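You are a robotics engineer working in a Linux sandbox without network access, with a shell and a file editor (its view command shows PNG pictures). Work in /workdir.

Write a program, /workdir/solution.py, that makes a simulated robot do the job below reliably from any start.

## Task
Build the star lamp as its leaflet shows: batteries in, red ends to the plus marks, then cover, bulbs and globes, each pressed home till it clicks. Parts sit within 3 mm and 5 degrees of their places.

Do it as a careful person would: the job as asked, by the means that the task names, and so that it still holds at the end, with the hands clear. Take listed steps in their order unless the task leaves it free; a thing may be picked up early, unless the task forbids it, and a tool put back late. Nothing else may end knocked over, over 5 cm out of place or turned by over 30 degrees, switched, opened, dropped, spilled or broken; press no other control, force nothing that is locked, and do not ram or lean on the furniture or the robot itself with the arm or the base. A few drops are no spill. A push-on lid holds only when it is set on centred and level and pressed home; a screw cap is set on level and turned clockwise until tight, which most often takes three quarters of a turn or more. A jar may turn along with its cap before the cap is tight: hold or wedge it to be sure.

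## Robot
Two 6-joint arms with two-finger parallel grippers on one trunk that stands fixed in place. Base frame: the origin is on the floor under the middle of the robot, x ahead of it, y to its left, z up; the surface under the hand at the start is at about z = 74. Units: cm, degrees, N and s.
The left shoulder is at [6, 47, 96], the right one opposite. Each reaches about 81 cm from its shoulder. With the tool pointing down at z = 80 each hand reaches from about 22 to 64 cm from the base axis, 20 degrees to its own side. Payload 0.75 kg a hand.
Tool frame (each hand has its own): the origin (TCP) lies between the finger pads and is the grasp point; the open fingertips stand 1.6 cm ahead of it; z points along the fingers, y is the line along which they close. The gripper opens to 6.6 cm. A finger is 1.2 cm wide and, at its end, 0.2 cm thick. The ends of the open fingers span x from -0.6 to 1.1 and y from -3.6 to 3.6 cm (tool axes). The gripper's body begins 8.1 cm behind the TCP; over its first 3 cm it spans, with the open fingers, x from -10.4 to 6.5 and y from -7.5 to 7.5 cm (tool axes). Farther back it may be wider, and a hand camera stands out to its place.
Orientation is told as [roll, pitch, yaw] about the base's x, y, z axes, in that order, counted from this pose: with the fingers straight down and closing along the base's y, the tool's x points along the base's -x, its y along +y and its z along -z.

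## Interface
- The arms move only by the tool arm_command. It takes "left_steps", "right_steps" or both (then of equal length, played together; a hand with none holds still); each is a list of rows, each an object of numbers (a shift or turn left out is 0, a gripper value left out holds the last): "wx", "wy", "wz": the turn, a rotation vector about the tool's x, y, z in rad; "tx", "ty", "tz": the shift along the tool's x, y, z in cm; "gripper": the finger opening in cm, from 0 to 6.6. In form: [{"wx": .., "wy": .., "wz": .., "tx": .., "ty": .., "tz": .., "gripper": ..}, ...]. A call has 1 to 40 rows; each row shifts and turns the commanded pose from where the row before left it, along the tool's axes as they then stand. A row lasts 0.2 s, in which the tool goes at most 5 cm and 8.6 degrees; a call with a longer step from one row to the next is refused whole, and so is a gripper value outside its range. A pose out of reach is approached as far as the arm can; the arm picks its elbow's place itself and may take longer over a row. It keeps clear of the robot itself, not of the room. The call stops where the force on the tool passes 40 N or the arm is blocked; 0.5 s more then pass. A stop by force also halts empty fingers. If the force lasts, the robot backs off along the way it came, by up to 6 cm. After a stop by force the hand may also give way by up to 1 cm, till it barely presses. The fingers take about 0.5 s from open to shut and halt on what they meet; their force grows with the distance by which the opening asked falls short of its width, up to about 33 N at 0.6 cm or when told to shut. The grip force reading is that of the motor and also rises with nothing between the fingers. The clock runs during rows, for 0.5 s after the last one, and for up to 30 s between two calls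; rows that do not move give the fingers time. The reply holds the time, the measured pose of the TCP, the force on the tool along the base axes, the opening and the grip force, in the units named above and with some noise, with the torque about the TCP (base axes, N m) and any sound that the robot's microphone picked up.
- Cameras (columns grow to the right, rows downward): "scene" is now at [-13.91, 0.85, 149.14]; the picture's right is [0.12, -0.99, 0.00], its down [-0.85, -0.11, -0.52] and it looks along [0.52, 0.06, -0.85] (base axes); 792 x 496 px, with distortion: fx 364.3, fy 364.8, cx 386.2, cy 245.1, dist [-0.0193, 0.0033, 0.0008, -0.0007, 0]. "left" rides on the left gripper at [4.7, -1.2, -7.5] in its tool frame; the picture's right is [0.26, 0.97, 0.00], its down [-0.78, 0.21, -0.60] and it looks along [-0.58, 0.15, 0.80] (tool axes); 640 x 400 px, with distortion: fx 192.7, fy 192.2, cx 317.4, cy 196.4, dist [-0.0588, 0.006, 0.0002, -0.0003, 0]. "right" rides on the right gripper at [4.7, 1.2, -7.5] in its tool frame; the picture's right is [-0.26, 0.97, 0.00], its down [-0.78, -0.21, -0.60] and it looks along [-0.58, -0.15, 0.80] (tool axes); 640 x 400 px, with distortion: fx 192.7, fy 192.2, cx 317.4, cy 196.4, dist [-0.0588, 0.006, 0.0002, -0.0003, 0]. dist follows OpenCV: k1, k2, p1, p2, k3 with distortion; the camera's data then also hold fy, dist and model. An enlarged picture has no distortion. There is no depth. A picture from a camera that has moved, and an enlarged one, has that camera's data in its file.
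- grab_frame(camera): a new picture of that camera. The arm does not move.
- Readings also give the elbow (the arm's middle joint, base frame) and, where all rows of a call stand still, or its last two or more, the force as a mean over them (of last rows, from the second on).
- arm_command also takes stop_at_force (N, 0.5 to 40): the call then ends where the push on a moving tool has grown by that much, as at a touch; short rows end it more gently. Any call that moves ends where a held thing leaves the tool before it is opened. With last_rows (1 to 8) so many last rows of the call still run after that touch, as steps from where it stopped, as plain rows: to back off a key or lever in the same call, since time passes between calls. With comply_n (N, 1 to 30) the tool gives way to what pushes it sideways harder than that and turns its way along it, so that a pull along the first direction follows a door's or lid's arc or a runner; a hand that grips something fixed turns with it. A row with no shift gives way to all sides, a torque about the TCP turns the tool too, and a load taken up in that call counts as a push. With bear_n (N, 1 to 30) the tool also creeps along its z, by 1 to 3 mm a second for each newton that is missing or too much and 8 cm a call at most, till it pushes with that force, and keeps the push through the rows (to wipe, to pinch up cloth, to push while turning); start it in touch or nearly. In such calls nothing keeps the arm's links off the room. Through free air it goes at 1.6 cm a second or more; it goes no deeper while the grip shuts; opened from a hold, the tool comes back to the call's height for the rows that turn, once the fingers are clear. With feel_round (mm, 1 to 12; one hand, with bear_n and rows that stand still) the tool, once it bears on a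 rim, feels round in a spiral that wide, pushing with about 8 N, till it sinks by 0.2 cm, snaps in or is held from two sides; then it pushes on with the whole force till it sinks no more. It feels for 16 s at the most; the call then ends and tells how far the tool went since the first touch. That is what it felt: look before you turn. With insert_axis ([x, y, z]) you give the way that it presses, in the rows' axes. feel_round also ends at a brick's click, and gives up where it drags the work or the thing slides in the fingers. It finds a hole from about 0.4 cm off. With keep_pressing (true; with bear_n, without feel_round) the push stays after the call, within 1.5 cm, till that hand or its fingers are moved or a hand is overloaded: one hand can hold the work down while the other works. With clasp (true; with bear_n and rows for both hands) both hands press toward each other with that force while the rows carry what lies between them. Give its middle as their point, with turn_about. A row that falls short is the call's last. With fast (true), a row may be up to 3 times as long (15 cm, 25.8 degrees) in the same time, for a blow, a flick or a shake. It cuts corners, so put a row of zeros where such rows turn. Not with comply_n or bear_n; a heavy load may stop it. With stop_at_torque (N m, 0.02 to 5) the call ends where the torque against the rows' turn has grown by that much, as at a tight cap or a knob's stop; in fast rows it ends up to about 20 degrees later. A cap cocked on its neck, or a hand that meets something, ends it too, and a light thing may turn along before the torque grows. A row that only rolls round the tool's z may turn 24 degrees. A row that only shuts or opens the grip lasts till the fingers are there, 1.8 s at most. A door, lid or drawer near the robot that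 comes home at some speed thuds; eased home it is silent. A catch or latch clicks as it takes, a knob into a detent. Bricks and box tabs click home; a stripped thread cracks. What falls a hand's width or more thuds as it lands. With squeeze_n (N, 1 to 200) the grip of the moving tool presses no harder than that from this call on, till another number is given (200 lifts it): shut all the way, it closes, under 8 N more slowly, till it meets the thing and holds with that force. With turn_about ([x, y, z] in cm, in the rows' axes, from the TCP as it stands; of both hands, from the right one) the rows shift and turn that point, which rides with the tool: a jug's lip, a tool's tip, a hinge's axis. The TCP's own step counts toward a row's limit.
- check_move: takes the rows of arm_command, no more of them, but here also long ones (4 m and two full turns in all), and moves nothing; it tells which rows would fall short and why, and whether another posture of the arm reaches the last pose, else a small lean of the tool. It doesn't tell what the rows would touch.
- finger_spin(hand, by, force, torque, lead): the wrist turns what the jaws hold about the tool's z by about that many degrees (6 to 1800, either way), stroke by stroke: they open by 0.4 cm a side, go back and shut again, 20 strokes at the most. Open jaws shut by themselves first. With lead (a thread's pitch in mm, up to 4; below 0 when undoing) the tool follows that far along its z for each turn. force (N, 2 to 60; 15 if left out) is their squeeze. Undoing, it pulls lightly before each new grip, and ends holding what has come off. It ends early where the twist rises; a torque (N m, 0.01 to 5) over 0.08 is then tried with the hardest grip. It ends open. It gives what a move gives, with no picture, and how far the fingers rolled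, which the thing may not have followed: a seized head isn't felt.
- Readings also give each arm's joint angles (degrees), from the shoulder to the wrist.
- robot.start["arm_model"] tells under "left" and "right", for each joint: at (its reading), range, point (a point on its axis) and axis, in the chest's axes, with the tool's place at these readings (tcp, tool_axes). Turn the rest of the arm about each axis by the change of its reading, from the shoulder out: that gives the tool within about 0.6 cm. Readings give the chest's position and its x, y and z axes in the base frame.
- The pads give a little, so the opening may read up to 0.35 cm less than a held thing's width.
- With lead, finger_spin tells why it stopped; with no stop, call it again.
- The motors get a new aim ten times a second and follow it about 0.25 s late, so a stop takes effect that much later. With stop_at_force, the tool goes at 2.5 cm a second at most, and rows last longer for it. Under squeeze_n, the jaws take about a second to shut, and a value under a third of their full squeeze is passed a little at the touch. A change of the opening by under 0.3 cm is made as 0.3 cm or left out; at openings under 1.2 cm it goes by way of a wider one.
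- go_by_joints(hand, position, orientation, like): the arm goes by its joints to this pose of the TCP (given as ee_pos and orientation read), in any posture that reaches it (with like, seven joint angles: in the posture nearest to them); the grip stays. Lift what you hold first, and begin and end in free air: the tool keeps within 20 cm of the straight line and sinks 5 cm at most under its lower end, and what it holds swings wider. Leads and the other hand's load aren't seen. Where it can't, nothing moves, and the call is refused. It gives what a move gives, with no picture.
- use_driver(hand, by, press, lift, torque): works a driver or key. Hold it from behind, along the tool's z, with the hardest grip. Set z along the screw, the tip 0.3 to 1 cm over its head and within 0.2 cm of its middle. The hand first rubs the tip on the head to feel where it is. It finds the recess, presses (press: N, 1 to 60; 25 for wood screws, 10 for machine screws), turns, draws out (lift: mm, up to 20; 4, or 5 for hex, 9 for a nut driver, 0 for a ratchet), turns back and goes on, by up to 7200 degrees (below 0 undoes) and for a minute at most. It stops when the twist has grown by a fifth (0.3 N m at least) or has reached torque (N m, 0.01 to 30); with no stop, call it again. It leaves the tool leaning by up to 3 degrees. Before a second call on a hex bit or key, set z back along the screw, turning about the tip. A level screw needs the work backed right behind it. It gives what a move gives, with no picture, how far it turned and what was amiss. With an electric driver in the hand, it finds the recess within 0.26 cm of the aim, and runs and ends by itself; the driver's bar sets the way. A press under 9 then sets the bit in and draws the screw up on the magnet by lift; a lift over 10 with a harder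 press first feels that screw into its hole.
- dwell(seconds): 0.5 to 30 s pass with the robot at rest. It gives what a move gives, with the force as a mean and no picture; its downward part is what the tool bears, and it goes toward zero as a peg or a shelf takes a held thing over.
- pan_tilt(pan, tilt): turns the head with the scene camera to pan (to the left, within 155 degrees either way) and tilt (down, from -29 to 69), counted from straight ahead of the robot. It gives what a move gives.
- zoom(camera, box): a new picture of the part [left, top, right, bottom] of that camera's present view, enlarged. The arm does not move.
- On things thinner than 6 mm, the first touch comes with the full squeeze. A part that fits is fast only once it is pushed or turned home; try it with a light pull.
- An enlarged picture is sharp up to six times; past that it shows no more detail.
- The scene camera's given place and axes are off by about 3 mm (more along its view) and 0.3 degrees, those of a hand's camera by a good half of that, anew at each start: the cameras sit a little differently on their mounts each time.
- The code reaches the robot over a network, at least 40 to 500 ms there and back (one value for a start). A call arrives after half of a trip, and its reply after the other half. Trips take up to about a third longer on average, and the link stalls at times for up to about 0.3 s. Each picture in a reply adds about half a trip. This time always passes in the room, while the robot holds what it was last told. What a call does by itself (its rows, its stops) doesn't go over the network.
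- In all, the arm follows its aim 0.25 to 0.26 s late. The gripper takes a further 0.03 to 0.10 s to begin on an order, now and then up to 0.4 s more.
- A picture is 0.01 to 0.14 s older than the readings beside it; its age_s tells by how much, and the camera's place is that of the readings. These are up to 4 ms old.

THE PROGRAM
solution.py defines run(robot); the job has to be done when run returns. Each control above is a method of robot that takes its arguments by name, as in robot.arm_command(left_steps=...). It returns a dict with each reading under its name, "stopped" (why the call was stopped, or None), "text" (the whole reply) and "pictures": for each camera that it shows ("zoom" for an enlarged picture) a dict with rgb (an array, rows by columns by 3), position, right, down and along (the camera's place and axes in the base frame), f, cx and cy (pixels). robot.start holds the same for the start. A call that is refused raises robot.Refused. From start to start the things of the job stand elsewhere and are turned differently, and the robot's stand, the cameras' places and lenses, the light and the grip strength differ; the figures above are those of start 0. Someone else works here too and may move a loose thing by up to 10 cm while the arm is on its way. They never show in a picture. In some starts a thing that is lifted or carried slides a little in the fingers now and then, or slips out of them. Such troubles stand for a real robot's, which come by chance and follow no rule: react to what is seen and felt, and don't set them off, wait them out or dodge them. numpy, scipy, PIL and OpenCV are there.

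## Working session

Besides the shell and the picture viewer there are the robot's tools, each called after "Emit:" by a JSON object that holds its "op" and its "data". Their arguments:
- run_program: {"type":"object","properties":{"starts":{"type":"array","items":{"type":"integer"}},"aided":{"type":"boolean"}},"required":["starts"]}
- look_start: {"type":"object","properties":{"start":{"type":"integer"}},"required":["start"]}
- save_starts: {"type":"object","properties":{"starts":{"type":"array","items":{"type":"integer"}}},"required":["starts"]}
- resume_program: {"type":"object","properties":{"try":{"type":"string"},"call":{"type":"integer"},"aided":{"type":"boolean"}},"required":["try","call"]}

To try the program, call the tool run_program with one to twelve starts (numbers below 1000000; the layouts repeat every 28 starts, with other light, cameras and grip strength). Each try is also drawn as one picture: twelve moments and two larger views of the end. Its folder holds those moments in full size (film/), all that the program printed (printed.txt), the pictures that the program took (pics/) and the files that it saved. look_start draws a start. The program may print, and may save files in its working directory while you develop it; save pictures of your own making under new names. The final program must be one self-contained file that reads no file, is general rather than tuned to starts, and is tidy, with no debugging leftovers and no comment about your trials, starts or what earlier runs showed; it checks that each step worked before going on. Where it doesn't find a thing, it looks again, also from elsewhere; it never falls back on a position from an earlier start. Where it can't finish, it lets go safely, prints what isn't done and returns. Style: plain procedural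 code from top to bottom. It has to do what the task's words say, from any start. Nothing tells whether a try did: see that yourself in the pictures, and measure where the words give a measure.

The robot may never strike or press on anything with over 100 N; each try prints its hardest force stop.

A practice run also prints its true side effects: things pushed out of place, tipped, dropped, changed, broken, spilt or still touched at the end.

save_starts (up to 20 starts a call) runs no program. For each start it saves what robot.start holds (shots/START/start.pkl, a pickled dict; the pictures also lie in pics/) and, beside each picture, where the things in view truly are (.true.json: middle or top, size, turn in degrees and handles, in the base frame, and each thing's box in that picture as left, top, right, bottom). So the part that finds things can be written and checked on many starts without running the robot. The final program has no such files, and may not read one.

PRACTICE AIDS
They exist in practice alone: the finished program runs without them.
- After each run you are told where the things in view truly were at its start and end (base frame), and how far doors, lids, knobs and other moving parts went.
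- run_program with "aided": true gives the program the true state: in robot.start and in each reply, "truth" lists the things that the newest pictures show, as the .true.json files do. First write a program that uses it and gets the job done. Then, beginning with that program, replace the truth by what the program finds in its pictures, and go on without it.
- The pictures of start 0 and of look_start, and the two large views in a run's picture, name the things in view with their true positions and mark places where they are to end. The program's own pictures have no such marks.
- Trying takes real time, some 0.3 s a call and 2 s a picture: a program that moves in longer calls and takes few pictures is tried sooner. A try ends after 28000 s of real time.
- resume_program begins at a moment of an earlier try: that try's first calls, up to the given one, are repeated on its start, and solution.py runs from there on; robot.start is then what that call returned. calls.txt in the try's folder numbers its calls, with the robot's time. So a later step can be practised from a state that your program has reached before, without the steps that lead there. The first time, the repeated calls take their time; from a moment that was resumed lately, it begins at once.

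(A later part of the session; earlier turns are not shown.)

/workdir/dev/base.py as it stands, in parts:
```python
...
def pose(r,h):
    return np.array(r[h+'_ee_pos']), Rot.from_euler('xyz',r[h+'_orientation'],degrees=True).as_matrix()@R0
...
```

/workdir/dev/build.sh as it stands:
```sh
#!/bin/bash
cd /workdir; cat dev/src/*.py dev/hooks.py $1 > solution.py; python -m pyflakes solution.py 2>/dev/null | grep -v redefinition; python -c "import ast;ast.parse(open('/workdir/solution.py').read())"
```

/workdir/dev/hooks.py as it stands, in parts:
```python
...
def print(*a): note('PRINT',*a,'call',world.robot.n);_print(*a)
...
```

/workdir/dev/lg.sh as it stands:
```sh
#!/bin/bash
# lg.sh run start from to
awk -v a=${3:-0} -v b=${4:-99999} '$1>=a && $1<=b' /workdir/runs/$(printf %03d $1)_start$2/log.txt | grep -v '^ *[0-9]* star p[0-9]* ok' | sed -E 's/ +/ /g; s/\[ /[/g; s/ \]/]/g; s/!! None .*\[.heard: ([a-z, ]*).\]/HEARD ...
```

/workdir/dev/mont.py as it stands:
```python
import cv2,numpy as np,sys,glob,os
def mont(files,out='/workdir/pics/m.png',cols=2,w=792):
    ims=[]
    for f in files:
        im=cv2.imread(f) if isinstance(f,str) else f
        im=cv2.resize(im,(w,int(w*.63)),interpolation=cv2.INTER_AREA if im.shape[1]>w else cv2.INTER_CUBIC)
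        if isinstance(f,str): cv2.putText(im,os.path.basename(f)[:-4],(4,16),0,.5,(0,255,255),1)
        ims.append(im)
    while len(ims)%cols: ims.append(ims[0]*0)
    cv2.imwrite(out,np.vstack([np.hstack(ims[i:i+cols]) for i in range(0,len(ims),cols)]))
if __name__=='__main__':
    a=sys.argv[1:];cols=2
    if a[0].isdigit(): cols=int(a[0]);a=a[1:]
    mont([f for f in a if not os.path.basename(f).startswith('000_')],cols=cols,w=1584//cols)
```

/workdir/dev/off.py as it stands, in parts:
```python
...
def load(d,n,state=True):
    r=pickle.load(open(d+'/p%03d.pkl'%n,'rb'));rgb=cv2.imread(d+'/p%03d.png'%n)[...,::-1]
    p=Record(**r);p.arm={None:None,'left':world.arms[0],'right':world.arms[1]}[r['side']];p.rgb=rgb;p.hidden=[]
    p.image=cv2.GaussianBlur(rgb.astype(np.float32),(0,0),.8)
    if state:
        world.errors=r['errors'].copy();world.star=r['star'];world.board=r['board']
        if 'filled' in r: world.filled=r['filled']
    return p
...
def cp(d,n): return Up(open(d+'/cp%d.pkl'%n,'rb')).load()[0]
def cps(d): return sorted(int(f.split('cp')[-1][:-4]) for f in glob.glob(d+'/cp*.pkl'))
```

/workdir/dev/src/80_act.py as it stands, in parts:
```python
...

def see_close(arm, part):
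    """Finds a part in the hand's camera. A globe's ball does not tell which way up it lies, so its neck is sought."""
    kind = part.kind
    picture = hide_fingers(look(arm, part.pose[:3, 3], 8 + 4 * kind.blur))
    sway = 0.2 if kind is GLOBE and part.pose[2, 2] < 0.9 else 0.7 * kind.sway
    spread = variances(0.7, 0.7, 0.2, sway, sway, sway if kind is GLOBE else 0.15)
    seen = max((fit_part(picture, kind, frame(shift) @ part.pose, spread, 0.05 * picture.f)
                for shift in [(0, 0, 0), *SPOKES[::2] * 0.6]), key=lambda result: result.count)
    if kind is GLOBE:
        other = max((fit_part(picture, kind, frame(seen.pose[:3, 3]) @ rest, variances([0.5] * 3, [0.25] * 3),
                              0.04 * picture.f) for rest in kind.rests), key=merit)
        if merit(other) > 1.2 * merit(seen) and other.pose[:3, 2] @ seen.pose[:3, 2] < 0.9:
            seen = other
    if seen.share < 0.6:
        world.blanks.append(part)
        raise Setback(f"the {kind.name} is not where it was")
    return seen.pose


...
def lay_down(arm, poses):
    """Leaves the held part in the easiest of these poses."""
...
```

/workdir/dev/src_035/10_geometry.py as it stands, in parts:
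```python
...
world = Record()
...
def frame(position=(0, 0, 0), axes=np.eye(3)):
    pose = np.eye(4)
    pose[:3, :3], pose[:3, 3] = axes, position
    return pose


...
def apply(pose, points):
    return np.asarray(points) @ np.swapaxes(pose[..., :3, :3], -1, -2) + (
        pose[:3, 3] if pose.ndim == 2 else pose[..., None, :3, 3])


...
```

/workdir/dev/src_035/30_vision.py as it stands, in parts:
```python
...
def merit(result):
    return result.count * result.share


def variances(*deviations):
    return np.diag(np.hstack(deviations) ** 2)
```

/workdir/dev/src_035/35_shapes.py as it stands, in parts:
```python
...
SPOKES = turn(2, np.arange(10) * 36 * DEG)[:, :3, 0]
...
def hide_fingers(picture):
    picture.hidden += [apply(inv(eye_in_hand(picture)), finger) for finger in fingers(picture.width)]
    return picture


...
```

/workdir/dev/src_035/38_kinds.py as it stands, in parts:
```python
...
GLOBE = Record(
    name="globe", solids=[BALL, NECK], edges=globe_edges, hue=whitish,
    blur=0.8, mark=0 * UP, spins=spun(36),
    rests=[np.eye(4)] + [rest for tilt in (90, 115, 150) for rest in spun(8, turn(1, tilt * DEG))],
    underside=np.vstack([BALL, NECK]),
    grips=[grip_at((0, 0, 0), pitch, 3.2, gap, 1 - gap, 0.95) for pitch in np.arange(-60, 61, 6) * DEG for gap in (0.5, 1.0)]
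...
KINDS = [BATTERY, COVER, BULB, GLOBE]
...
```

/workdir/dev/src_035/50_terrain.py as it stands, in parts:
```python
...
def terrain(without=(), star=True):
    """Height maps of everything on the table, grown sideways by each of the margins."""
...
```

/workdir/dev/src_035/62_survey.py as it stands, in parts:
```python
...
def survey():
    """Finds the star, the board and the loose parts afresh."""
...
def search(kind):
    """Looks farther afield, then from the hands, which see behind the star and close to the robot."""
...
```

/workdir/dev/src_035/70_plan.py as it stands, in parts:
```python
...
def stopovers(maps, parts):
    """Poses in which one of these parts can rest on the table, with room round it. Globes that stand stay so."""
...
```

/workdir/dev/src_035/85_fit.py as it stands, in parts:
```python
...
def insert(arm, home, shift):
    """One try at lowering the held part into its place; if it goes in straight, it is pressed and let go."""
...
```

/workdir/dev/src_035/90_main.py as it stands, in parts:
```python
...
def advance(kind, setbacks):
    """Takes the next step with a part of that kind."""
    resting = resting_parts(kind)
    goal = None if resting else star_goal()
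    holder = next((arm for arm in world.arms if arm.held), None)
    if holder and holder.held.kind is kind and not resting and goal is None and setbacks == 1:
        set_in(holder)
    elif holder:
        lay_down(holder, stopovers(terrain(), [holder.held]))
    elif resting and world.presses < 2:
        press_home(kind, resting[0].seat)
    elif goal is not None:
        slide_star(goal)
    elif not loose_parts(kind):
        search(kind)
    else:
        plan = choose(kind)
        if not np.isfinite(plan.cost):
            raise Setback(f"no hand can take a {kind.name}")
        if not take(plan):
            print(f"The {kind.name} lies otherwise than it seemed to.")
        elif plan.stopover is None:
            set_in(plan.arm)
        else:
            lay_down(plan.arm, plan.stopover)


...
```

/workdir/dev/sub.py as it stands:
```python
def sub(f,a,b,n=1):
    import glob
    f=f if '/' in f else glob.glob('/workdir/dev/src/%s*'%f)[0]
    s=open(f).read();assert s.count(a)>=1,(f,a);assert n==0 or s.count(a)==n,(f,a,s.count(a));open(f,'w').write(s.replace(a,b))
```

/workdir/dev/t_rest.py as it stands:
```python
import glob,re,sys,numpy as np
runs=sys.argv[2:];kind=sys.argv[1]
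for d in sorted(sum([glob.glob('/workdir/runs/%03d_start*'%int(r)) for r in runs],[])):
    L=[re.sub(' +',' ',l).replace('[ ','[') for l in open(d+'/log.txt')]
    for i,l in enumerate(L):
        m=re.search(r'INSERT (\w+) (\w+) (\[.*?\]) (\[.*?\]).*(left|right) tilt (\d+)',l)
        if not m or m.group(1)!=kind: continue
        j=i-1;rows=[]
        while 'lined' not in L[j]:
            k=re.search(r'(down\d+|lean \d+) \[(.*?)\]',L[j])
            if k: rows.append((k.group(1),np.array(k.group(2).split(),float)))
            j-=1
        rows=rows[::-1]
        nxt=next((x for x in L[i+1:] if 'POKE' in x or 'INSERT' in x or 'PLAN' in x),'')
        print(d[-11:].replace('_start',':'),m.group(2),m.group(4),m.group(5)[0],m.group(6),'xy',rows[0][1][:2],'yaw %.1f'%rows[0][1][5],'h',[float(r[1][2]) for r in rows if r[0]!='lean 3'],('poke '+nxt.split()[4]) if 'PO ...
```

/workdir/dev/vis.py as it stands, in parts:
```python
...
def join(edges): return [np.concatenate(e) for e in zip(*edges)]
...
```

```bash
cd /workdir; dev/lg.sh 35 113 100 900 | grep -v 'fit p\|parts' | cut -c1-120 | head -130
```

```text
 124 grasp right off [-.04 .03 -.16 -.06 .12 .05] width 1.72 of 1.8 ff 30.9
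 136 PLAN battery [22.93 -8.29 74.41] right call 57 cost .4 pitch -76 tilt 14 open 3.0
 143 PRINT Setback: the battery is not where it was. call 59
 151 PLAN battery [40.25 -13.83 75.32] right call 68 cost .4 pitch -76 tilt 14 open 3.0
 179 grasp right off [-.1 .06 -0. .12 .06 -.07] width 1.32 of 1.43 ff 31.6
 181 held p36 [.46 .02 1.19] [-.06 .02 -.03 .06 -.9 -.37] 1.32 
 192 held p37 [.45 -0. 1.22] [-.06 -0. -0. .04 -1.3 -.4] 1.32 
 198 lined3 [-.06 .05 2.55 -.21 .13 .27] [-7.9, -7.4, .4] 1.32
 207 down6 [.16 .07 .2 .13 -.39 -.05] [.0, 1.3, 8.7] 1.32
 208 !! ['heard: snap']
 208 lean 9 [.01 .01 -.15 -.15 -.08 .03] [5.3, 5.2, 7.3] 1.32
 210 lean 3 [-.03 -.02 -.19 -.36 -.17 .01] [7.7, 7.6, 6.4] 1.32
 213 INSERT battery OK [1.3 0.] [0. 0.] call 82 right tilt 17
 268 PLAN battery [19.94 -13.28 74.41] right stop call 120 cost 5.4 pitch 125 tilt 36 open 3.0
 284 !! ["right hand out of reach, approached as far as the arm can: row 28 (row 28: the arm would meet the robot's body
 297 grasp right off [.04 .07 .29 .02 .14 -.26] width 1.29 of 1.43 ff 31.1
 300 held p57 [.32 0. 1.64] [-0. 0. -.01 .18 .43 -.25] 1.32 
 319 LAID battery [30.09 -15.81 74.41]
 319 PLAN battery [30.09 -15.81 74.41] right call 144 cost 1.1 pitch -69 tilt 21 open 3.0
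 342 grasp right off [.14 -.15 .09 -.72 -.31 .25] width 1.32 of 1.43 ff 30.6
 344 held p59 [.26 0. 1.28] [.01 0. -.02 -.06 .32 .08] 1.32 
 358 held p60 [.27 .02 1.3] [.02 .02 -0. .02 .21 -.16] 1.32 
 363 lined3 [-.06 .05 2.43 -.05 -.15 -.22] [3.8, 2.6, 3.1] 1.32
 368 down3 [.12 -0. 1.52 .25 -.29 .21] [-4.1, -5.3, 6.0] 1.32
 370 INSERT battery MISS [-1.3 0.] [0. 0.] call 160 right tilt 21
 370 held p63 [.25 .04 1.25] [-.01 .04 -.05 .12 -.12 -.46] 1.32 
 375 lined3 [-.09 .02 2.23 -.24 .15 -.12] [-3.5, -2.7, 1.7] 1.32
 380 down3 [.07 .05 1.59 .35 -.01 -.09] [1.1, -.5, 6.7] 1.32
 382 INSERT battery MISS [-1.3 0.] [0. 0.] call 170 right tilt 22
 382 held p66 [.27 .03 1.28] [.02 .03 -.02 .2 .22 -.7] 1.32 
 389 lined4 [-.24 -.02 2.12 -.03 .1 .43] [2.9, 3.5, 3.3] 1.32
 392 down2 [-.17 .02 1.53 -.05 .11 -.09] [-5.8, -4.8, 6.9] 1.32
 394 INSERT battery MISS [-1.3 0.] [-.16 0.] call 180 right tilt 21
 394 held p69 [.25 .04 1.23] [-.01 .04 -.06 .23 -.35 -.83] 1.32 
 399 lined3 [.05 -.12 2.19 .03 .04 -.09] [1.7, 1.6, 2.0] 1.32
 405 down4 [.07 .02 1.39 .42 -0. -.23] [-13.3, -11.5, 6.0] 1.32
 407 INSERT battery MISS [-1.3 0.] [.05 -.08] call 190 right tilt 22
 407 held p72 [.25 .04 1.21] [-.01 .04 -.09 .35 .45 -1.16] 1.32 
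 413 lined3 [.17 .09 2.47 -.1 -.08 -.02] [-9.9, -8.4, 1.5] 1.32
 419 down4 [.1 .21 1.51 .31 .05 .11] [-8.7, -7.4, 6.4] 1.32
 421 INSERT battery MISS [-1.3 0.] [.05 .08] call 201 right tilt 21
 421 held p75 [.27 .03 1.25] [.02 .03 -.05 .42 1.2 -1.35] 1.32 
 427 lined4 [.16 -.07 2.1 -.2 -.02 .14] [-8.6, -8.5, 1.7] 1.32
 433 down4 [.27 .1 1.45 .38 -.18 .07] [-4.1, -2.6, 5.5] 1.32
 435 INSERT battery MISS [-1.3 0.] [.16 0.] call 212 right tilt 21
 435 PRINT Setback: the battery does not go in. call 224
 461 held p85 [.24 .03 1.21] [-.02 .03 -.09 .36 .12 -1.24] 1.32 
 466 lined3 [.02 .06 2.37 -0. -.15 .15] [4.3, 3.5, 1.4] 1.32
 471 down3 [.11 .07 1.64 .18 -.26 -.12] [.3, -.8, 6.6] 1.32
 473 INSERT battery MISS [-1.3 0.] [0. 0.] call 235 right tilt 21
 473 held p88 [.24 .05 1.21] [-.01 .05 -.09 .24 -.89 -.95] 1.32 
 479 lined4 [0. .02 2.24 .02 -.03 -.48] [-11.7, -10.2, 2.8] 1.32
 484 down3 [.11 .2 1.57 .39 -.36 -.02] [-5.9, -4.9, 6.4] 1.32
 486 INSERT battery MISS [-1.3 0.] [0. 0.] call 245 right tilt 22
 486 held p91 [.23 .06 1.18] [-.02 .06 -.12 .26 -.88 -1.05] 1.32 
 500 lined9 [-.21 .02 2.51 -.07 -.12 .06] [-6.9, -6.7, 2.9] 1.32
 506 down4 [.08 .16 1.6 .39 -.55 .07] [-4.9, -3.3, 5.9] 1.32
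 508 INSERT battery MISS [-1.3 0.] [-.16 0.] call 256 right tilt 22
 508 held p94 [.25 .06 1.19] [-0. .06 -.11 .31 -1.09 -1.2] 1.32 
 513 lined3 [.07 -.09 2.42 .01 -.02 -.01] [-1.7, -1.5, 1.3] 1.32
 518 down3 [.09 -.09 1.56 .09 -.14 .22] [-1.4, -2.6, 6.7] 1.32
 520 INSERT battery MISS [-1.3 0.] [.05 -.08] call 273 right tilt 22
 520 held p97 [.24 .06 1.19] [-.01 .06 -.11 .28 -1.03 -1.15] 1.32 
 525 lined3 [.09 .07 2.52 .1 .22 -.18] [2.2, 3.6, 1.0] 1.32
 531 down4 [.13 .11 1.28 .22 -.36 -.06] [-8.1, -7.3, 6.2] 1.32
 533 INSERT battery MISS [-1.3 0.] [.05 .08] call 283 right tilt 22
 533 held p100 [.21 .04 1.18] [-.04 .04 -.12 .54 .54 -1.84] 1.32 
 540 lined4 [.24 -.08 2.08 -.25 -.32 -.11] [-3.0, -2.3, 1.5] 1.32
 544 down3 [.34 .06 1.3 .47 -.23 -.07] [-.8, -2.2, 5.9] 1.32
 546 INSERT battery MISS [-1.3 0.] [.16 0.] call 294 right tilt 21
 546 PRINT Setback: the battery does not go in. call 305
 587 LAID battery [29.99 -15.99 74.41]
 587 PLAN battery [29.99 -15.99 74.41] right call 325 cost 2.2 pitch 69 tilt 21 open 3.0
 611 grasp right off [.02 .09 .1 .17 -.04 .06] width 1.32 of 1.43 ff 30.9
 613 held p111 [.21 0. 1.4] [0. 0. 0. 0. 0. 0.] 1.32 NOTSEEN
 613 PRINT Setback: the battery is not in the fingers as it should be. call 339
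 653 LAID battery [30.01 -.11 74.41]
 653 PLAN battery [30.01 -.11 74.41] right call 358 cost 2.2 pitch 69 tilt 21 open 3.0
 667 grasp right off [.05 .02 -.12 -.01 -.27 -.09] width 1.32 of 1.43 ff 30.9
 669 held p120 [.15 0. 1.18] [0. 0. 0. 0. 0. 0.] 1.32 NOTSEEN
 669 PRINT Setback: the battery is not in the fingers as it should be. call 370
 716 LAID battery [29.99 12.23 74.41]
 716 PLAN battery [29.99 12.23 74.41] right call 391 cost 2.2 pitch 69 tilt 21 open 3.0
 729 grasp right off [.03 .18 .02 .41 -.01 .21] width 1.32 of 1.43 ff 30.4
 732 held p129 [.42 0. 1.24] [0. 0. 0. 0. 0. 0.] 1.32 NOTSEEN
 732 PRINT Setback: the battery is not in the fingers as it should be. call 403
 771 LAID battery [29.96 -15.89 74.4]
 771 PLAN battery [29.96 -15.89 74.4] right call 421 cost 2.2 pitch 69 tilt 21 open 3.0
 786 grasp right off [.03 .06 .04 .22 -.11 .26] width 1.32 of 1.43 ff 31.0
 788 held p138 [.29 0. 1.3] [0. 0. 0. 0. 0. 0.] 1.32 NOTSEEN
 788 PRINT Setback: the battery is not in the fingers as it should be. call 434
 828 LAID battery [30.11 .09 74.4]
 828 PLAN battery [30.11 .09 74.4] right call 453 cost 2.2 pitch 69 tilt 21 open 3.0
 844 grasp right off [-.05 .05 .1 -.04 .22 -.22] width 1.32 of 1.43 ff 31.7
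 846 held p147 [.22 0. 1.4] [0. 0. 0. 0. 0. 0.] 1.32 NOTSEEN
 846 PRINT Setback: the battery is not in the fingers as it should be. call 466
 883 LAID battery [29.88 -.09 74.4]
 883 PLAN battery [29.88 -.09 74.4] right call 483 cost 2.2 pitch 69 tilt 21 open 3.0
 897 grasp right off [.03 .18 .08 .48 -.1 -.07] width 1.32 of 1.43 ff 30.8
 899 held p156 [.41 0. 1.31] [0. 0. 0. 0. 0. 0.] 1.32 NOTSEEN
 899 PRINT Setback: the battery is not in the fingers as it should be. call 495
```

```bash
cd /workdir; d=runs/035_start113; ls $d/o11[01].png $d/o120.png; python dev/mont.py 3 $d/o060.png $d/p062.png $d/p068.png $d/o110.png $d/o111.png $d/o120.png; grep "fit p11[01]\|fit p120" $d/log.txt; grep "right hand out" $d/log.txt
```

```text
runs/035_start113/o110.png
runs/035_start113/o111.png
runs/035_start113/o120.png
  597  fit p110 battery 61 0.67 [ 0.22 -0.18 -0.14 -2.15 -0.96 -1.44]
  613  fit p111 battery 18 0.35 [-0.14 -0.   -0.09 -0.27  0.12 -0.68]
  613  fit p111 battery 19 0.37 [ 0.1   0.03  0.18 -0.16  2.64 -0.34]
  669  fit p120 battery 19 0.37 [-0.03  0.01  0.03 -0.05 -0.64 -0.09]
  669  fit p120 battery 20 0.38 [-0.27 -0.01 -0.28  0.01 -2.34 -0.05]
  284 !! ["right hand out of reach, approached as far as the arm can: row 28 (row 28: the arm would meet the robot's body; short by 0.3 cm and 0.0 degrees)"]
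```

View /workdir/pics/m.png

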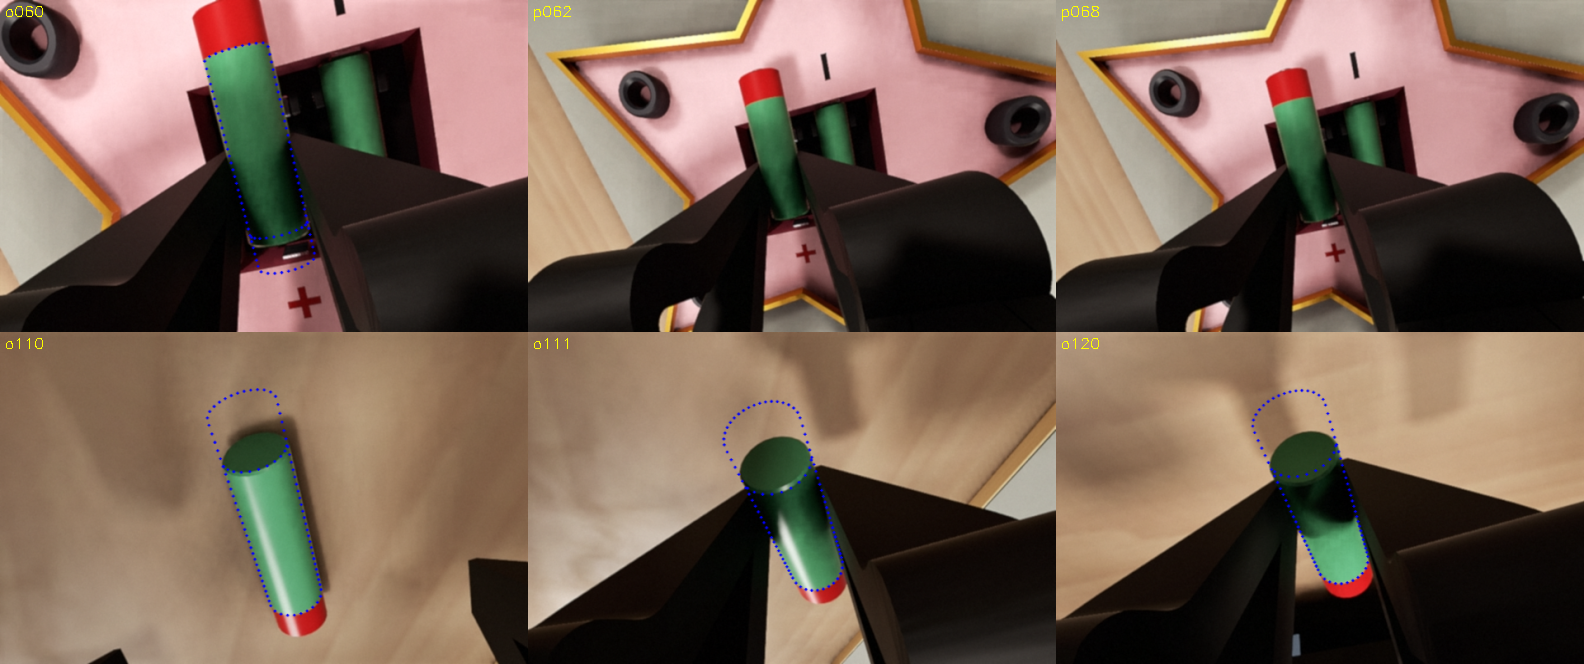

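```bash
cd /workdir; d=runs/035_start113; awk '$1>=213 && $1<=286' $d/log.txt | sed -E 's/ +/ /g' | cut -c1-170 | grep -v "star p"; ls $d/o05[3-6].png; python dev/mont.py 2 $d/o055.png $d/o056.png
```

```text
 213 INSERT battery OK [1.3 0. ] [0. 0.] call 82 right tilt 17
 220 parts [('co', [49.4, -31.5]), ('bu', [42.5, 20.5]), ('bu', [50.0, 34.9]), ('bu', [35.1, 19.5]), ('bu', [51.0, 29.4]), ('bu', [40.3, 32.3]), ('gl', [70.7, -28.6]), ('
 220 parts [('co', [49.4, -31.5]), ('bu', [42.5, 20.5]), ('bu', [50.0, 34.9]), ('bu', [35.1, 19.5]), ('bu', [51.0, 29.4]), ('bu', [40.3, 32.3]), ('gl', [70.7, -28.6]), ('
 220 parts [('co', [49.4, -31.5]), ('bu', [42.5, 20.5]), ('bu', [50.0, 34.9]), ('bu', [35.1, 19.5]), ('bu', [51.0, 29.4]), ('bu', [40.3, 32.3]), ('gl', [70.7, -28.6]), ('
 220 parts [('co', [49.4, -31.5]), ('bu', [42.5, 20.5]), ('bu', [50.0, 34.9]), ('bu', [35.1, 19.5]), ('bu', [51.0, 29.4]), ('bu', [40.3, 32.3]), ('gl', [70.7, -28.6]), ('
 220 parts [('co', [49.4, -31.5]), ('bu', [42.5, 20.5]), ('bu', [50.0, 34.9]), ('bu', [35.1, 19.5]), ('bu', [51.0, 29.4]), ('bu', [40.3, 32.3]), ('gl', [70.7, -28.6]), ('
 220 parts [('co', [49.4, -31.5]), ('bu', [42.5, 20.5]), ('bu', [50.0, 34.9]), ('bu', [35.1, 19.5]), ('bu', [51.0, 29.4]), ('bu', [40.3, 32.3]), ('gl', [70.7, -28.6]), ('
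 220 parts [('co', [49.4, -31.5]), ('bu', [42.5, 20.5]), ('bu', [50.0, 34.9]), ('bu', [35.1, 19.5]), ('bu', [51.0, 29.4]), ('bu', [40.3, 32.3]), ('gl', [70.7, -28.6]), ('
 243 fit p53 cover 9 0.18 [ 0.17 0.22 -0. -0.02 -0.01 -3.13]
 243 fit p53 cover 24 0.45 [ 0.31 -0.36 0. -0.03 0.1 24.87]
 243 fit p53 cover 29 0.55 [ 0.5 -0.84 0. 0.01 0.1 24.98]
 243 fit p53 cover 41 0.76 [ 0.04 -0.08 0. -0.15 0.01 0.87]
 243 parts [('co', [49.4, -31.5]), ('bu', [42.5, 20.5]), ('bu', [50.0, 34.9]), ('bu', [35.1, 19.5]), ('bu', [51.0, 29.4]), ('bu', [40.3, 32.3]), ('gl', [70.7, -28.6]), ('
 254 fit p54 cover 8 0.16 [-0.02 -0.1 -0. 0. 0.01 -5.93]
 254 fit p54 bulb 12 0.57 [ 0.1 0.17 0. 0. -0. 4.04]
 254 fit p54 bulb 18 0.56 [ 0.23 0.08 0. 0.02 0.03 -3.68]
 254 fit p54 bulb 23 0.68 [-0. 0.19 0. 0. 0.01 2.49]
 254 parts [('co', [49.4, -31.5]), ('bu', [42.5, 20.5]), ('bu', [50.0, 34.9]), ('bu', [35.1, 19.5]), ('bu', [51.0, 29.4]), ('bu', [40.3, 32.3]), ('gl', [70.7, -28.6]), ('
 268 fit p55 battery 14 0.54 [ -0.09 -0.18 0. -0. -0.02 -23.44]
 268 fit p55 battery 18 0.60 [ 0.22 -0.47 0. 0.03 0.02 27.32]
 268 fit p55 battery 21 0.66 [ 0.48 -0.13 0. -0. -0.02 -28.45]
 268 parts [('co', [49.4, -31.5]), ('bu', [42.5, 20.5]), ('bu', [50.0, 34.9]), ('bu', [35.1, 19.5]), ('bu', [51.0, 29.4]), ('bu', [40.3, 32.3]), ('gl', [70.7, -28.6]), ('
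 268 PLAN battery [ 19.94 -13.28 74.41] right stop call 120 cost 5.4 pitch 125 tilt 36 open 3.0
 284 !! ["right hand out of reach, approached as far as the arm can: row 28 (row 28: the arm would meet the robot's body; short by 0.3 cm and 0.0 degrees)"]
 284 fit p56 battery 69 0.76 [ 0.23 0.31 -0.04 -0. 0.06 0.22]
runs/035_start113/o053.png
runs/035_start113/o054.png
runs/035_start113/o055.png
runs/035_start113/o056.png
```

View /workdir/pics/m.png

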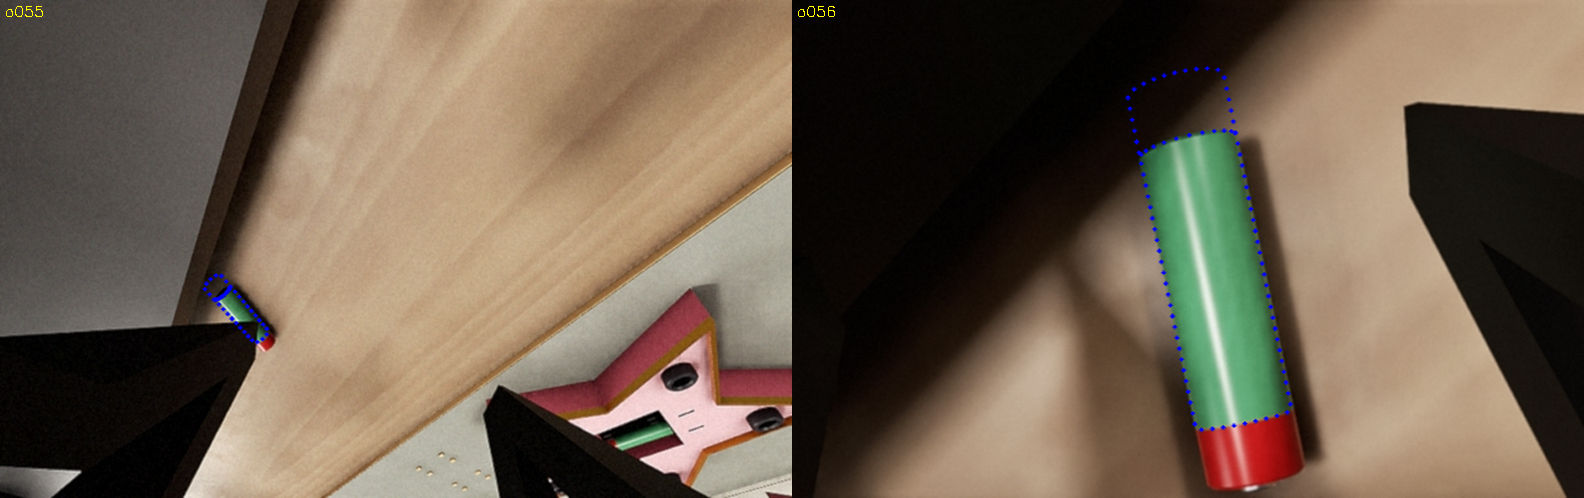

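```bash
cd /workdir; python - <<'E'
import sys;sys.path.insert(0,'dev')
from sub import sub
s=open('dev/src/80_act.py').read()
a=s.index('def see_close(');b=s.index('    if seen.share < 0.6:')
s=s[:a]+'''def see_close(arm, part):
    """Finds a part in the hand's camera, and makes sure which way round it lies."""
    kind = part.kind
    picture = hide_fingers(look(arm, part.pose[:3, 3], 10 + 3 * kind.blur))
    sway = 0.2 if kind is GLOBE and part.pose[2, 2] < 0.9 else 0.7 * kind.sway
    spread = variances(0.7, 0.7, 0.2, sway, sway, sway if kind is GLOBE else 0.15)
    seen = max((fit_part(picture, kind, frame(shift) @ part.pose, spread, 0.05 * picture.f)
                for shift in [(0, 0, 0), *SPOKES[::2] * 0.6]), key=lambda result: result.count)
    rivals = [frame(apply(seen.pose, kind.mark)) @ rest @ frame(-kind.mark) for rest in kind.rests]
    other = max((fit_part(picture, kind, rival, variances(0.5, 0.5, 0.3, [0.25] * 3), 0.04 * picture.f)
                 for rival in rivals), key=merit)
    if merit(other) > 1.2 * merit(seen) and other.pose[:3, 2] @ seen.pose[:3, 2] < 0.9:
        seen = other
'''+s[b:]
open('dev/src/80_act.py','w').write(s)
sub('90','''        lay_down(holder, stopovers(terrain(), [holder.held]))
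''','''        lay_down(holder, stopovers(terrain(), [holder.held]))
        survey()
''')
E
cat > dev/t_neck.py <<'E'
exec(open('/workdir/dev/off.py').read())
import re
ims=[];world.blanks=[];K={k.name:k for k in KINDS};N=0;sh={k:[] for k in K}
_fp=fit_part
def fit_part(*a):
    r=_fp(*a);R.append(r);return r
for d in sorted(sum([glob.glob('/workdir/runs/%03d_start*'%int(r)) for r in sys.argv[1:]],[])):
    L=open(d+'/log.txt').read().split('\n')
    for i,l in enumerate(L):
        m=re.search(r'PLAN (\w+) \[([^\]]*)\].*call (\d+)',l)
        if not m: continue
        f=re.search(r'fit p(\d+) ',L[i+1]+L[min(i+2,len(L)-1)])
        if not f: continue
        kind=K[m.group(1)]
        n=int(f.group(1));p=load(d,n);c=[k for k in cps(d) if k<p.call][-1];w=cp(d,c)
        at=np.array(m.group(2).split(),float)
        part=min([q for q in w['parts'] if q.kind is kind],key=lambda q:norm(q.pose[:3,3]-at))
        look=lambda *a:p;N+=1;R=[]
        try: P=see_close(p.arm,part)
        except Setback: print(d[-11:],n,kind.name,'none',max(r.share for r in R).round(2));continue
        seen=max(R[:6],key=lambda r:r.count);sh[kind.name].append((seen.share,max([merit(r) for r in R[6:] if r.pose[:3,2]@seen.pose[:3,2]<.9]+[0])/merit(seen)))
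        if P[:3,2]@part.pose[:3,2]<.92:
            print(d[-11:],n,kind.name,P[:3,3],P[:3,2],'%.2f'%(P[:3,2]@part.pose[:3,2]),np.round(sh[kind.name][-1],2))
for k,v in sh.items():
    v=np.array(v);print(k,len(v),'share',np.sort(v[:,0])[:12],'rival',np.sort(v[:,1])[::-1][:16])
E
time python dev/t_neck.py 35 33
```

```text
033_start52 69 bulb none 0.18
033_start52 168 globe none 0.27
033_start52 188 globe none 0.1
033_start52 208 globe none 0.32
033_start52 228 globe none 0.48
033_start52 248 globe none 0.47
033_start52 282 globe none 0.47
033_start55 76 bulb none 0.0
033_start75 196 globe [59.99 10.53 78.97] [ 0.12 -0.42 -0.9 ] -0.29 [0.46 6.85]
033_start75 218 globe [59.98 10.53 78.96] [ 0.13 -0.41 -0.9 ] -0.04 [0.76 3.33]
033_start75 309 globe [59.96 10.49 78.92] [ 0.13 -0.41 -0.9 ] -0.04 [0.76 3.33]
033_start75 336 globe [30.13  0.13 75.38] [-0.09 -1.   -0.  ] -0.00 [0.75 2.36]
35_start113 27 battery none 0.0
35_start113 56 battery [ 21.   -13.45  74.4 ] [ 0.87 -0.5  -0.01] -1.00 [0.76 1.55]
35_start113 58 battery [ 30.56 -16.7   74.34] [ 0.49 -0.87 -0.01] -1.00 [0.78 1.47]
35_start113 110 battery [ 30.67 -17.05  74.26] [ 0.48 -0.88  0.02] -1.00 [0.67 1.59]
35_start113 119 battery [29.11 -0.14 74.34] [-1.   -0.   -0.03] -1.00 [0.7  1.83]
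35_start113 128 battery [30.47 13.09 74.2 ] [ 0.5   0.87 -0.04] -1.00 [0.64 2.28]
35_start113 137 battery [ 29.35 -14.99  74.34] [-0.5   0.86 -0.  ] -1.00 [0.65 1.91]
35_start113 146 battery [30.57 -0.75 74.11] [ 0.5  -0.87  0.02] -1.00 [0.68 1.56]
35_start113 155 battery [29.43  0.76 74.11] [-0.5   0.87  0.01] -1.00 [0.65 1.68]
35_start113 164 battery [30.95 -0.01 74.43] [ 1.   -0.   -0.05] -1.00 [0.7  1.87]
35_start113 173 battery [ 28.82 -16.21  74.5 ] [-1.   -0.   -0.03] -1.00 [0.7  1.91]
35_start115 52 bulb none 0.1
35_start117 40 cover none 0.04
battery 67 share [0.64 0.65 0.65 0.67 0.68 0.7  0.7  0.7  0.76 0.78 0.87 0.9 ] rival [2.27 1.91 1.91 1.87 1.83 1.68 1.59 1.56 1.55 1.47 0.79 0.74 0.74 0.72 0.72 0.71]
cover 27 share [0.91 0.91 0.91 0.93 0.94 0.94 0.94 0.95 0.95 0.95 0.95 0.96] rival [0. 0. 0. 0. 0. 0. 0. 0. 0. 0. 0. 0. 0. 0. 0. 0.]
bulb 160 share [0.69 0.75 0.75 0.75 0.75 0.78 0.79 0.79 0.79 0.79 0.79 0.8 ] rival [0.64 0.62 0.42 0.4  0.39 0.39 0.38 0.37 0.35 0.34 0.34 0.34 0.34 0.33 0.33 0.33]
globe 131 share [0.46 0.73 0.75 0.76 0.76 0.82 0.84 0.9  0.9  0.91 0.91 0.93] rival [6.85 3.33 3.33 2.36 0.84 0.74 0.72 0.69 0.66 0.66 0.64 0.64 0.64 0.63 0.63 0.62]
real	2m38.712s
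user	2m35.922s
sys	0m0.572s
```

```bash
cd /workdir; sed -i 's/merit(other) > 1.2 \* merit(seen)/merit(other) > 1.1 * merit(seen)/' dev/src/80_act.py; cat > dev/stats.py <<'E'
import glob,re,sys,collections
for r in sys.argv[1:]:
    S=collections.Counter();
    for d in sorted(glob.glob('/workdir/runs/%03d_start*'%int(r))):
        row=[];prev=None
        for l in open(d+'/log.txt'):
            m=re.search(r'INSERT (\w+) (\w+) \[ *(\S+) +(\S+) *\]',l)
            if m:
                if prev!='MISS': S[m.group(1),m.group(2)]+=1
                prev=m.group(2);row.append({'OK':m.group(1)[:2]+' ','MISS':'x','RESTS':'r'}[prev])
            m=re.search(r'POKE (\w+) \d (\w+)',l)
            if m: row.append(m.group(1)[:2]+' ' if m.group(2)=='True' else '!')
            if "heard" in l and 'snap' not in l: row.append('<%s>'%l.split('heard: ')[1].split("'")[0])
            if 'Setback' in l: row.append('S');prev=None
            if 'stopped in' in l and 'PRINT' not in l: row.append('F')
        print(d.split('start')[1],''.join(row))
    print(sorted(S.items()))
E
python dev/stats.py 35; python dev/t_rest.py bulb 35 | grep -v " OK " | cut -c1-110
```

```text
112 ba ba rco bu bu bu bu bu gl gl rgl gl gl 
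113 Sba xxxxxxSxxxxxxSSSSSSSSS
114 ba ba rco bu bu xbu xbu xbu gl gl gl gl gl 
115 ba ba co bu bu Sxxbu bu bu gl gl gl gl gl 
117 ba rba Srco bu xbu bu xbu bu gl gl rgl rgl gl 
118 ba ba co xxxxxxSbu bu bu xbu bu gl gl xrgl xxrgl gl 
119 ba rba rco bu bu bu bu bu gl gl gl xxxxrgl gl 
120 ba ba rco bu bu bu bu bu gl gl xxgl gl gl 
121 ba rba co bu bu bu xxbu bu gl gl gl gl gl 
122 rba ba rco xbu bu xxxxbu xbu bu gl gl gl gl gl 
123 ba ba rco bu xxbu bu xxbu xxbu gl gl gl gl xgl 
124 ba rba rco xbu xbu xxbu bu bu rgl gl xgl gl gl 
[(('battery', 'MISS'), 2), (('battery', 'OK'), 18), (('battery', 'RESTS'), 5), (('bulb', 'MISS'), 18), (('bulb', 'OK'), 38), (('cover', 'OK'), 3), (('cover', 'RESTS'), 8), (('globe', 'MISS'), 6), (('globe', 'OK'), 45), (('globe', 'RESTS'), 4)]
35:114 MISS [0. 0.] l 40 xy [ 0.09 -0.17] yaw 0.2 h [0.64] 
35:114 MISS [0. 0.] r 53 xy [0.11 0.05] yaw 0.1 h [0.57] 
35:114 MISS [0. 0.] r 46 xy [0.1  0.12] yaw 0.3 h [0.53] 
35:115 MISS [0. 0.] r 45 xy [0.04 0.06] yaw 0.1 h [0.54] 
35:115 MISS [0. 0.] r 45 xy [0.1  0.12] yaw -0.2 h [0.64] 
35:117 MISS [0. 0.] l 48 xy [ 0.17 -0.14] yaw 0.1 h [0.72] 
35:117 MISS [0. 0.] r 45 xy [0.06 0.07] yaw 0.2 h [0.6] 
35:118 MISS [0. 0.] l 53 xy [-0.1  -0.09] yaw -0.1 h [0.68] 
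35:118 MISS [0. 0.] l 53 xy [-0.12 -0.11] yaw -0.0 h [0.6] 
35:118 MISS [-0.16 0. ] l 53 xy [-0.12 -0.12] yaw -0.0 h [0.63] 
35:118 MISS [0.05 -0.15] l 53 xy [ 0.01 -0.24] yaw -0.1 h [0.83] 
35:118 MISS [0.05 0.15] l 53 xy [-0.1  -0.02] yaw -0.1 h [0.63] 
35:118 MISS [0.16 0. ] l 53 xy [ 0.25 -0.12] yaw -0.1 h [0.87] 
35:118 MISS [0. 0.] l 45 xy [ 0.01 -0.29] yaw -0.2 h [0.59] 
35:121 MISS [0. 0.] r 39 xy [-0.01  0.13] yaw 0.0 h [0.44] 
35:121 MISS [0. 0.] r 39 xy [0.04 0.07] yaw 0.0 h [0.47] 
35:122 MISS [0. 0.] l 44 xy [ 0.15 -0.01] yaw -0.1 h [0.57] 
35:122 MISS [0. 0.] l 51 xy [ 0.16 -0.07] yaw 0.3 h [0.78] 
35:122 MISS [0. 0.] l 52 xy [ 0.19 -0.12] yaw -0.2 h [0.79] 
35:122 MISS [-0.16 0. ] l 52 xy [-0.02 -0.17] yaw -0.1 h [0.93] 
35:122 MISS [0.05 -0.15] l 52 xy [ 0.16 -0.33] yaw -0.4 h [0.91] 
35:122 MISS [0. 0.] l 45 xy [ 0.3  -0.28] yaw -0.1 h [0.57] 
35:123 MISS [0. 0.] l 54 xy [ 0.05 -0.18] yaw -0.1 h [0.76] 
35:123 MISS [0. 0.] l 54 xy [ 0.06 -0.12] yaw -0.1 h [0.76] 
35:123 MISS [0. 0.] r 52 xy [0.04 0.05] yaw 0.0 h [0.54] 
35:123 MISS [0. 0.] r 52 xy [0.13 0.06] yaw -0.2 h [0.61] 
35:123 MISS [0. 0.] r 42 xy [0.13 0.17] yaw -0.3 h [0.43] 
35:123 MISS [0. 0.] r 44 xy [0.09 0.11] yaw 0.1 h [0.47] 
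35:124 MISS [0. 0.] l 54 xy [ 0.08 -0.04] yaw -0.2 h [0.62] 
35:124 MISS [0. 0.] l 55 xy [ 0.19 -0.22] yaw 0.3 h [0.76] 
35:124 MISS [0. 0.] l 44 xy [ 0.03 -0.01] yaw -0.1 h [0.54] 
35:124 MISS [0. 0.] l 45 xy [ 0.12 -0.1 ] yaw -0.2 h [0.55] 
```

```bash
cd /workdir; t=$(grep -m1 "PLAN bulb" runs/035_start118/log.txt | awk '{print $1}'); awk -v a=$t '$1>=a && $1<=a+230' runs/035_start118/log.txt | sed -E 's/ +/ /g; s/\[ /[/g; s/ \]/]/g; s/\b0\.([0-9])/.\1/g' | grep -v 'fit p\|parts' | cut -c1-150; python dev/t_rest.py globe 35 | grep -v " OK " | cut -c1-110
```

```text
 341 INSERT cover OK [0. 0.] [0. 0.] call 140 right tilt 18
 341 PLAN bulb [38.71 34.64 75.42] left call 155 cost .0 pitch 54 tilt 36 open 2.7
 366 grasp left off [-.01 0. -.01 -.06 .07 -.25] width 1.18 of 1.3 ff 27.4
 368 held p43 [-.18 .03 1.55] [-.12 .03 -.07 .15 1.25 .22] 1.15 
 376 held p44 [-.2 .03 1.53] [-.14 .03 -.09 .06 1.68 .1] 1.15 
 376 star p45 ok 169 .85 [-.22 -.08 .04] [-.06 .46 -.4] -> [50.51 -1.54 77.57 -.03 .01 .29] cpu .0
 376 star p46 ok 160 .83 [-.07 -.03 .01] [-.03 .6 -.14] -> [50.57 -1.57 77.63 -.04 .02 .06] cpu .0
 383 lined3 [-.05 -.03 1.31 -.02 -.08 .07] [2.2, -1.0, 3.3] 1.15
 390 down4 [-.1 -.09 .68 -.38 .15 -.08] [-7.4, 8.1, 8.4] 1.15
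 392 INSERT bulb MISS [-6.4 4.7] [0. 0.] call 169 left tilt 53
 392 held p47 [-.2 .02 1.52] [-.14 .02 -.1 -.15 1.54 -.2] 1.15 
 392 star p48 ok 166 .83 [-.04 .01 .06] [-.19 .08 .05] -> [50.55 -1.53 77.64 -.04 .02 .1] cpu .0
 392 star p49 ok 156 .79 [-.03 -.03 .02] [-.16 .37 0.] -> [50.57 -1.54 77.66 -.04 .02 .03] cpu .4
 399 lined3 [-.03 -.01 1.51 -.2 -.21 -.15] [-.6, .9, 4.1] 1.15
 406 down4 [-.12 -.11 .6 -.55 .1 -.01] [-13.6, 9.3, 10.8] 1.15
 408 INSERT bulb MISS [-6.4 4.7] [0. 0.] call 180 left tilt 53
 408 held p50 [-.2 .01 1.51] [-.14 .01 -.11 -.21 1.48 -.3] 1.15 
 408 star p51 ok 168 .84 [-.03 -.05 .03] [-.07 .05 .01] -> [50.56 -1.58 77.66 -.04 .02 .04] cpu .1
 408 star p52 ok 160 .80 [-.01 -.01 .01] [-.1 .28 .02] -> [50.58 -1.58 77.67 -.04 .02 -0.] cpu .5
 416 lined3 [-.25 .01 1.16 .18 .22 0.] [-11.4, 7.2, 4.2] 1.15
 422 down3 [-.12 -.12 .63 -.43 .04 -.02] [-13.2, 10.5, 11.5] 1.15
 424 INSERT bulb MISS [-6.4 4.7] [-.16 0.] call 191 left tilt 53
 424 held p53 [-.2 .01 1.51] [-.14 .01 -.11 -.25 1.36 -.34] 1.15 
 424 star p54 ok 153 .83 [-.03 -.03 .04] [-.11 .02 -.05] -> [50.55 -1.58 77.68 -.04 .02 -.05] cpu .0
 424 star p55 ok 151 .78 [-.01 -.03 .01] [-.12 .23 .03] -> [50.57 -1.59 77.68 -.05 .02 -.06] cpu .4
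 433 lined4 [.04 -.1 1.12 -.04 -.11 -.02] [-3.7, 2.8, -.7] 1.15
 438 down3 [.01 -.24 .83 -.4 -.27 -.07] [-2.8, 3.6, 8.5] 1.15
 440 INSERT bulb MISS [-6.4 4.7] [.05 -.15] call 201 left tilt 53
 440 held p56 [-.19 .01 1.5] [-.13 .01 -.12 -.24 1.29 -.3] 1.15 
 440 star p57 ok 148 .84 [.01 -.02 .04] [-.08 -.06 .01] -> [50.57 -1.59 77.68 -.05 .02 -.05] cpu .0
 440 star p58 ok 147 .79 [-0. -.04 .01] [-.05 .17 .01] -> [50.59 -1.61 77.69 -.05 .02 -.07] cpu .4
 449 lined4 [.13 .2 1.08 -.25 -.78 .17] [-4.9, 3.3, 3.0] 1.15
 456 down4 [-.1 -.02 .63 -.17 .12 -.14] [-10.7, 7.1, 7.5] 1.15
 458 INSERT bulb MISS [-6.4 4.7] [.05 .15] call 212 left tilt 53
 458 held p59 [-.19 .01 1.5] [-.13 .01 -.12 -.23 1.19 -.27] 1.15 
 458 star p60 ok 159 .84 [-.01 -.01 .03] [-.07 -.07 -.03] -> [50.57 -1.61 77.68 -.05 .02 -.09] cpu .0
 458 star p61 ok 152 .78 [-0. -.02 -.01] [-.07 .17 .04] -> [50.59 -1.61 77.69 -.05 .03 -.08] cpu .4
 466 lined3 [.1 .06 1.24 .19 .17 -.06] [-9.2, 6.8, 3.6] 1.15
 471 down3 [.25 -.12 .87 -.75 -.35 -.06] [-5.0, 3.9, 8.1] 1.15
 473 INSERT bulb MISS [-6.4 4.7] [.16 0.] call 224 left tilt 53
 473 PRINT Setback: the bulb does not go in. call 234
 482 star p63 ok 439 .98 [-.03 0. .04] [-.06 0. -.02] -> [50.64 -1.69 77.69 -.02 .01 .32] cpu .1
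 505 held p69 [-.29 -.01 1.5] [-.24 -.01 -.12 .09 1.43 .15] 1.18 
 505 star p70 ok 168 .93 [-.14 -.06 .2] [-.4 -.24 -.09] -> [50.53 -1.63 77.64 -.04 .01 .32] cpu .0
 505 star p71 ok 269 .92 [-.05 -.06 .14] [-.44 -.04 -.14] -> [50.49 -1.58 77.58 -.05 .02 .26] cpu .0
 513 lined3 [.06 -.01 1.52 -.15 -.26 -.01] [-3.6, 5.3, 3.4] 1.18
 523 down6 [.02 -.19 .23 -.5 -.27 .16] [-7.6, 6.8, 10.9] 1.18
 525 lean 9 [.01 -.2 .2 -.55 -.08 .4] [-.9, 4.0, 13.8] 1.18
 526 !! ['heard: snap']
 526 lean 13 [-.05 -.16 .07 -.51 .07 -.12] [2.9, -2.6, 15.0] 1.18
 528 lean 3 [-.05 -.14 .09 -.41 .35 -.01] [-2.3, 5.1, 6.8] 1.18
 532 INSERT bulb OK [-6.4 4.7] [0. 0.] call 246 left tilt 51
 532 PLAN bulb [42.89 36.44 75.64] left call 263 cost .0 pitch 39 tilt 51 open 2.7
 554 grasp left off [.09 -.1 -.08 -.06 -.1 .15] width 1.18 of 1.3 ff 28.5
 557 held p73 [.02 .02 1.66] [-.02 .02 -0. .28 -.12 .19] 1.18 
 568 held p74 [.03 .03 1.67] [-.02 .03 .01 .48 -.14 .35] 1.18 
 568 star p75 ok 212 .91 [.14 .01 -.03] [.04 .02 -.21] -> [50.62 -1.58 77.59 -.05 .02 .04] cpu .0
 568 star p76 ok 232 .92 [-.01 .01 -.01] [-.2 .23 -.05] -> [50.64 -1.55 77.59 -.06 .02 0.] cpu .0
35:112 RESTS [0. 0.] r 22 xy [0.03 0.03] yaw 0.3 h [0.04, 0.0, 0.01, -0.05] poke True
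35:117 RESTS [0. 0.] r 16 xy [0.1  0.04] yaw -0.1 h [0.12, -0.0, -0.04, -0.09] poke True
35:117 RESTS [0. 0.] r 36 xy [0.14 0.12] yaw 0.3 h [0.09, 0.04, 0.0, -0.05] poke True
35:118 MISS [0. 0.] r 17 xy [-0.03  0.16] yaw 0.3 h [0.99] 
35:118 RESTS [0. 0.] r 17 xy [0.1  0.02] yaw 0.1 h [0.08, -0.08, -0.1, -0.11] poke True
35:118 MISS [0. 0.] l 30 xy [ 0.11 -0.12] yaw -0.2 h [0.91] 
35:118 MISS [0. 0.] l 30 xy [ 0.09 -0.19] yaw 0.3 h [0.87] 
35:118 RESTS [-0.16 0. ] l 29 xy [-0.23 -0.11] yaw -0.0 h [0.09, -0.0, -0.02, -0.04] poke True
35:119 MISS [0. 0.] l 36 xy [ 0.13 -0.04] yaw 0.2 h [1.12] 
35:119 MISS [0. 0.] l 35 xy [ 0.1  -0.04] yaw 0.2 h [1.11] 
35:119 MISS [-0.16 0. ] l 35 xy [-0.06 -0.06] yaw 0.1 h [1.1] 
35:119 MISS [0.05 -0.15] l 35 xy [ 0.21 -0.16] yaw 0.0 h [1.1] 
35:119 RESTS [0.05 0.15] l 35 xy [0.2 0.1] yaw -0.1 h [0.24, 0.11, 0.13, 0.13] poke True
35:120 MISS [0. 0.] r 11 xy [0.15 0.11] yaw 0.1 h [0.92] 
35:120 MISS [0. 0.] r 11 xy [0.07 0.01] yaw -0.2 h [0.73] 
35:123 MISS [0. 0.] r 36 xy [0.25 0.09] yaw -0.4 h [0.93] 
35:124 RESTS [0. 0.] r 7 xy [-0.    0.04] yaw -0.0 h [0.09, 0.04, -0.94] poke True
35:124 MISS [0. 0.] l 18 xy [ 0.14 -0.14] yaw -0.2 h [0.81] 
```

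```bash
cd /workdir; python - <<'E'
import sys;sys.path.insert(0,'dev')
from sub import sub
sub('90','except (Setback, world.robot.Refused) as reason:','except (*TROUBLES, world.robot.Refused) as reason:')
sub('90','except (Setback, robot.Refused) as reason:','except (*TROUBLES, robot.Refused) as reason:')
sub('90','''PATIENCE = 20       # steps in a row without a click
''','''PATIENCE = 20       # steps in a row without a click
TROUBLES = Setback, ValueError, cv2.error      # the last two come of a fit or a plan that has nothing to go on
''')
E
dev/build.sh /tmp/t0.py; rm -rf dev/src_036; cp -r dev/src dev/src_036
```

```text
(no output)
```

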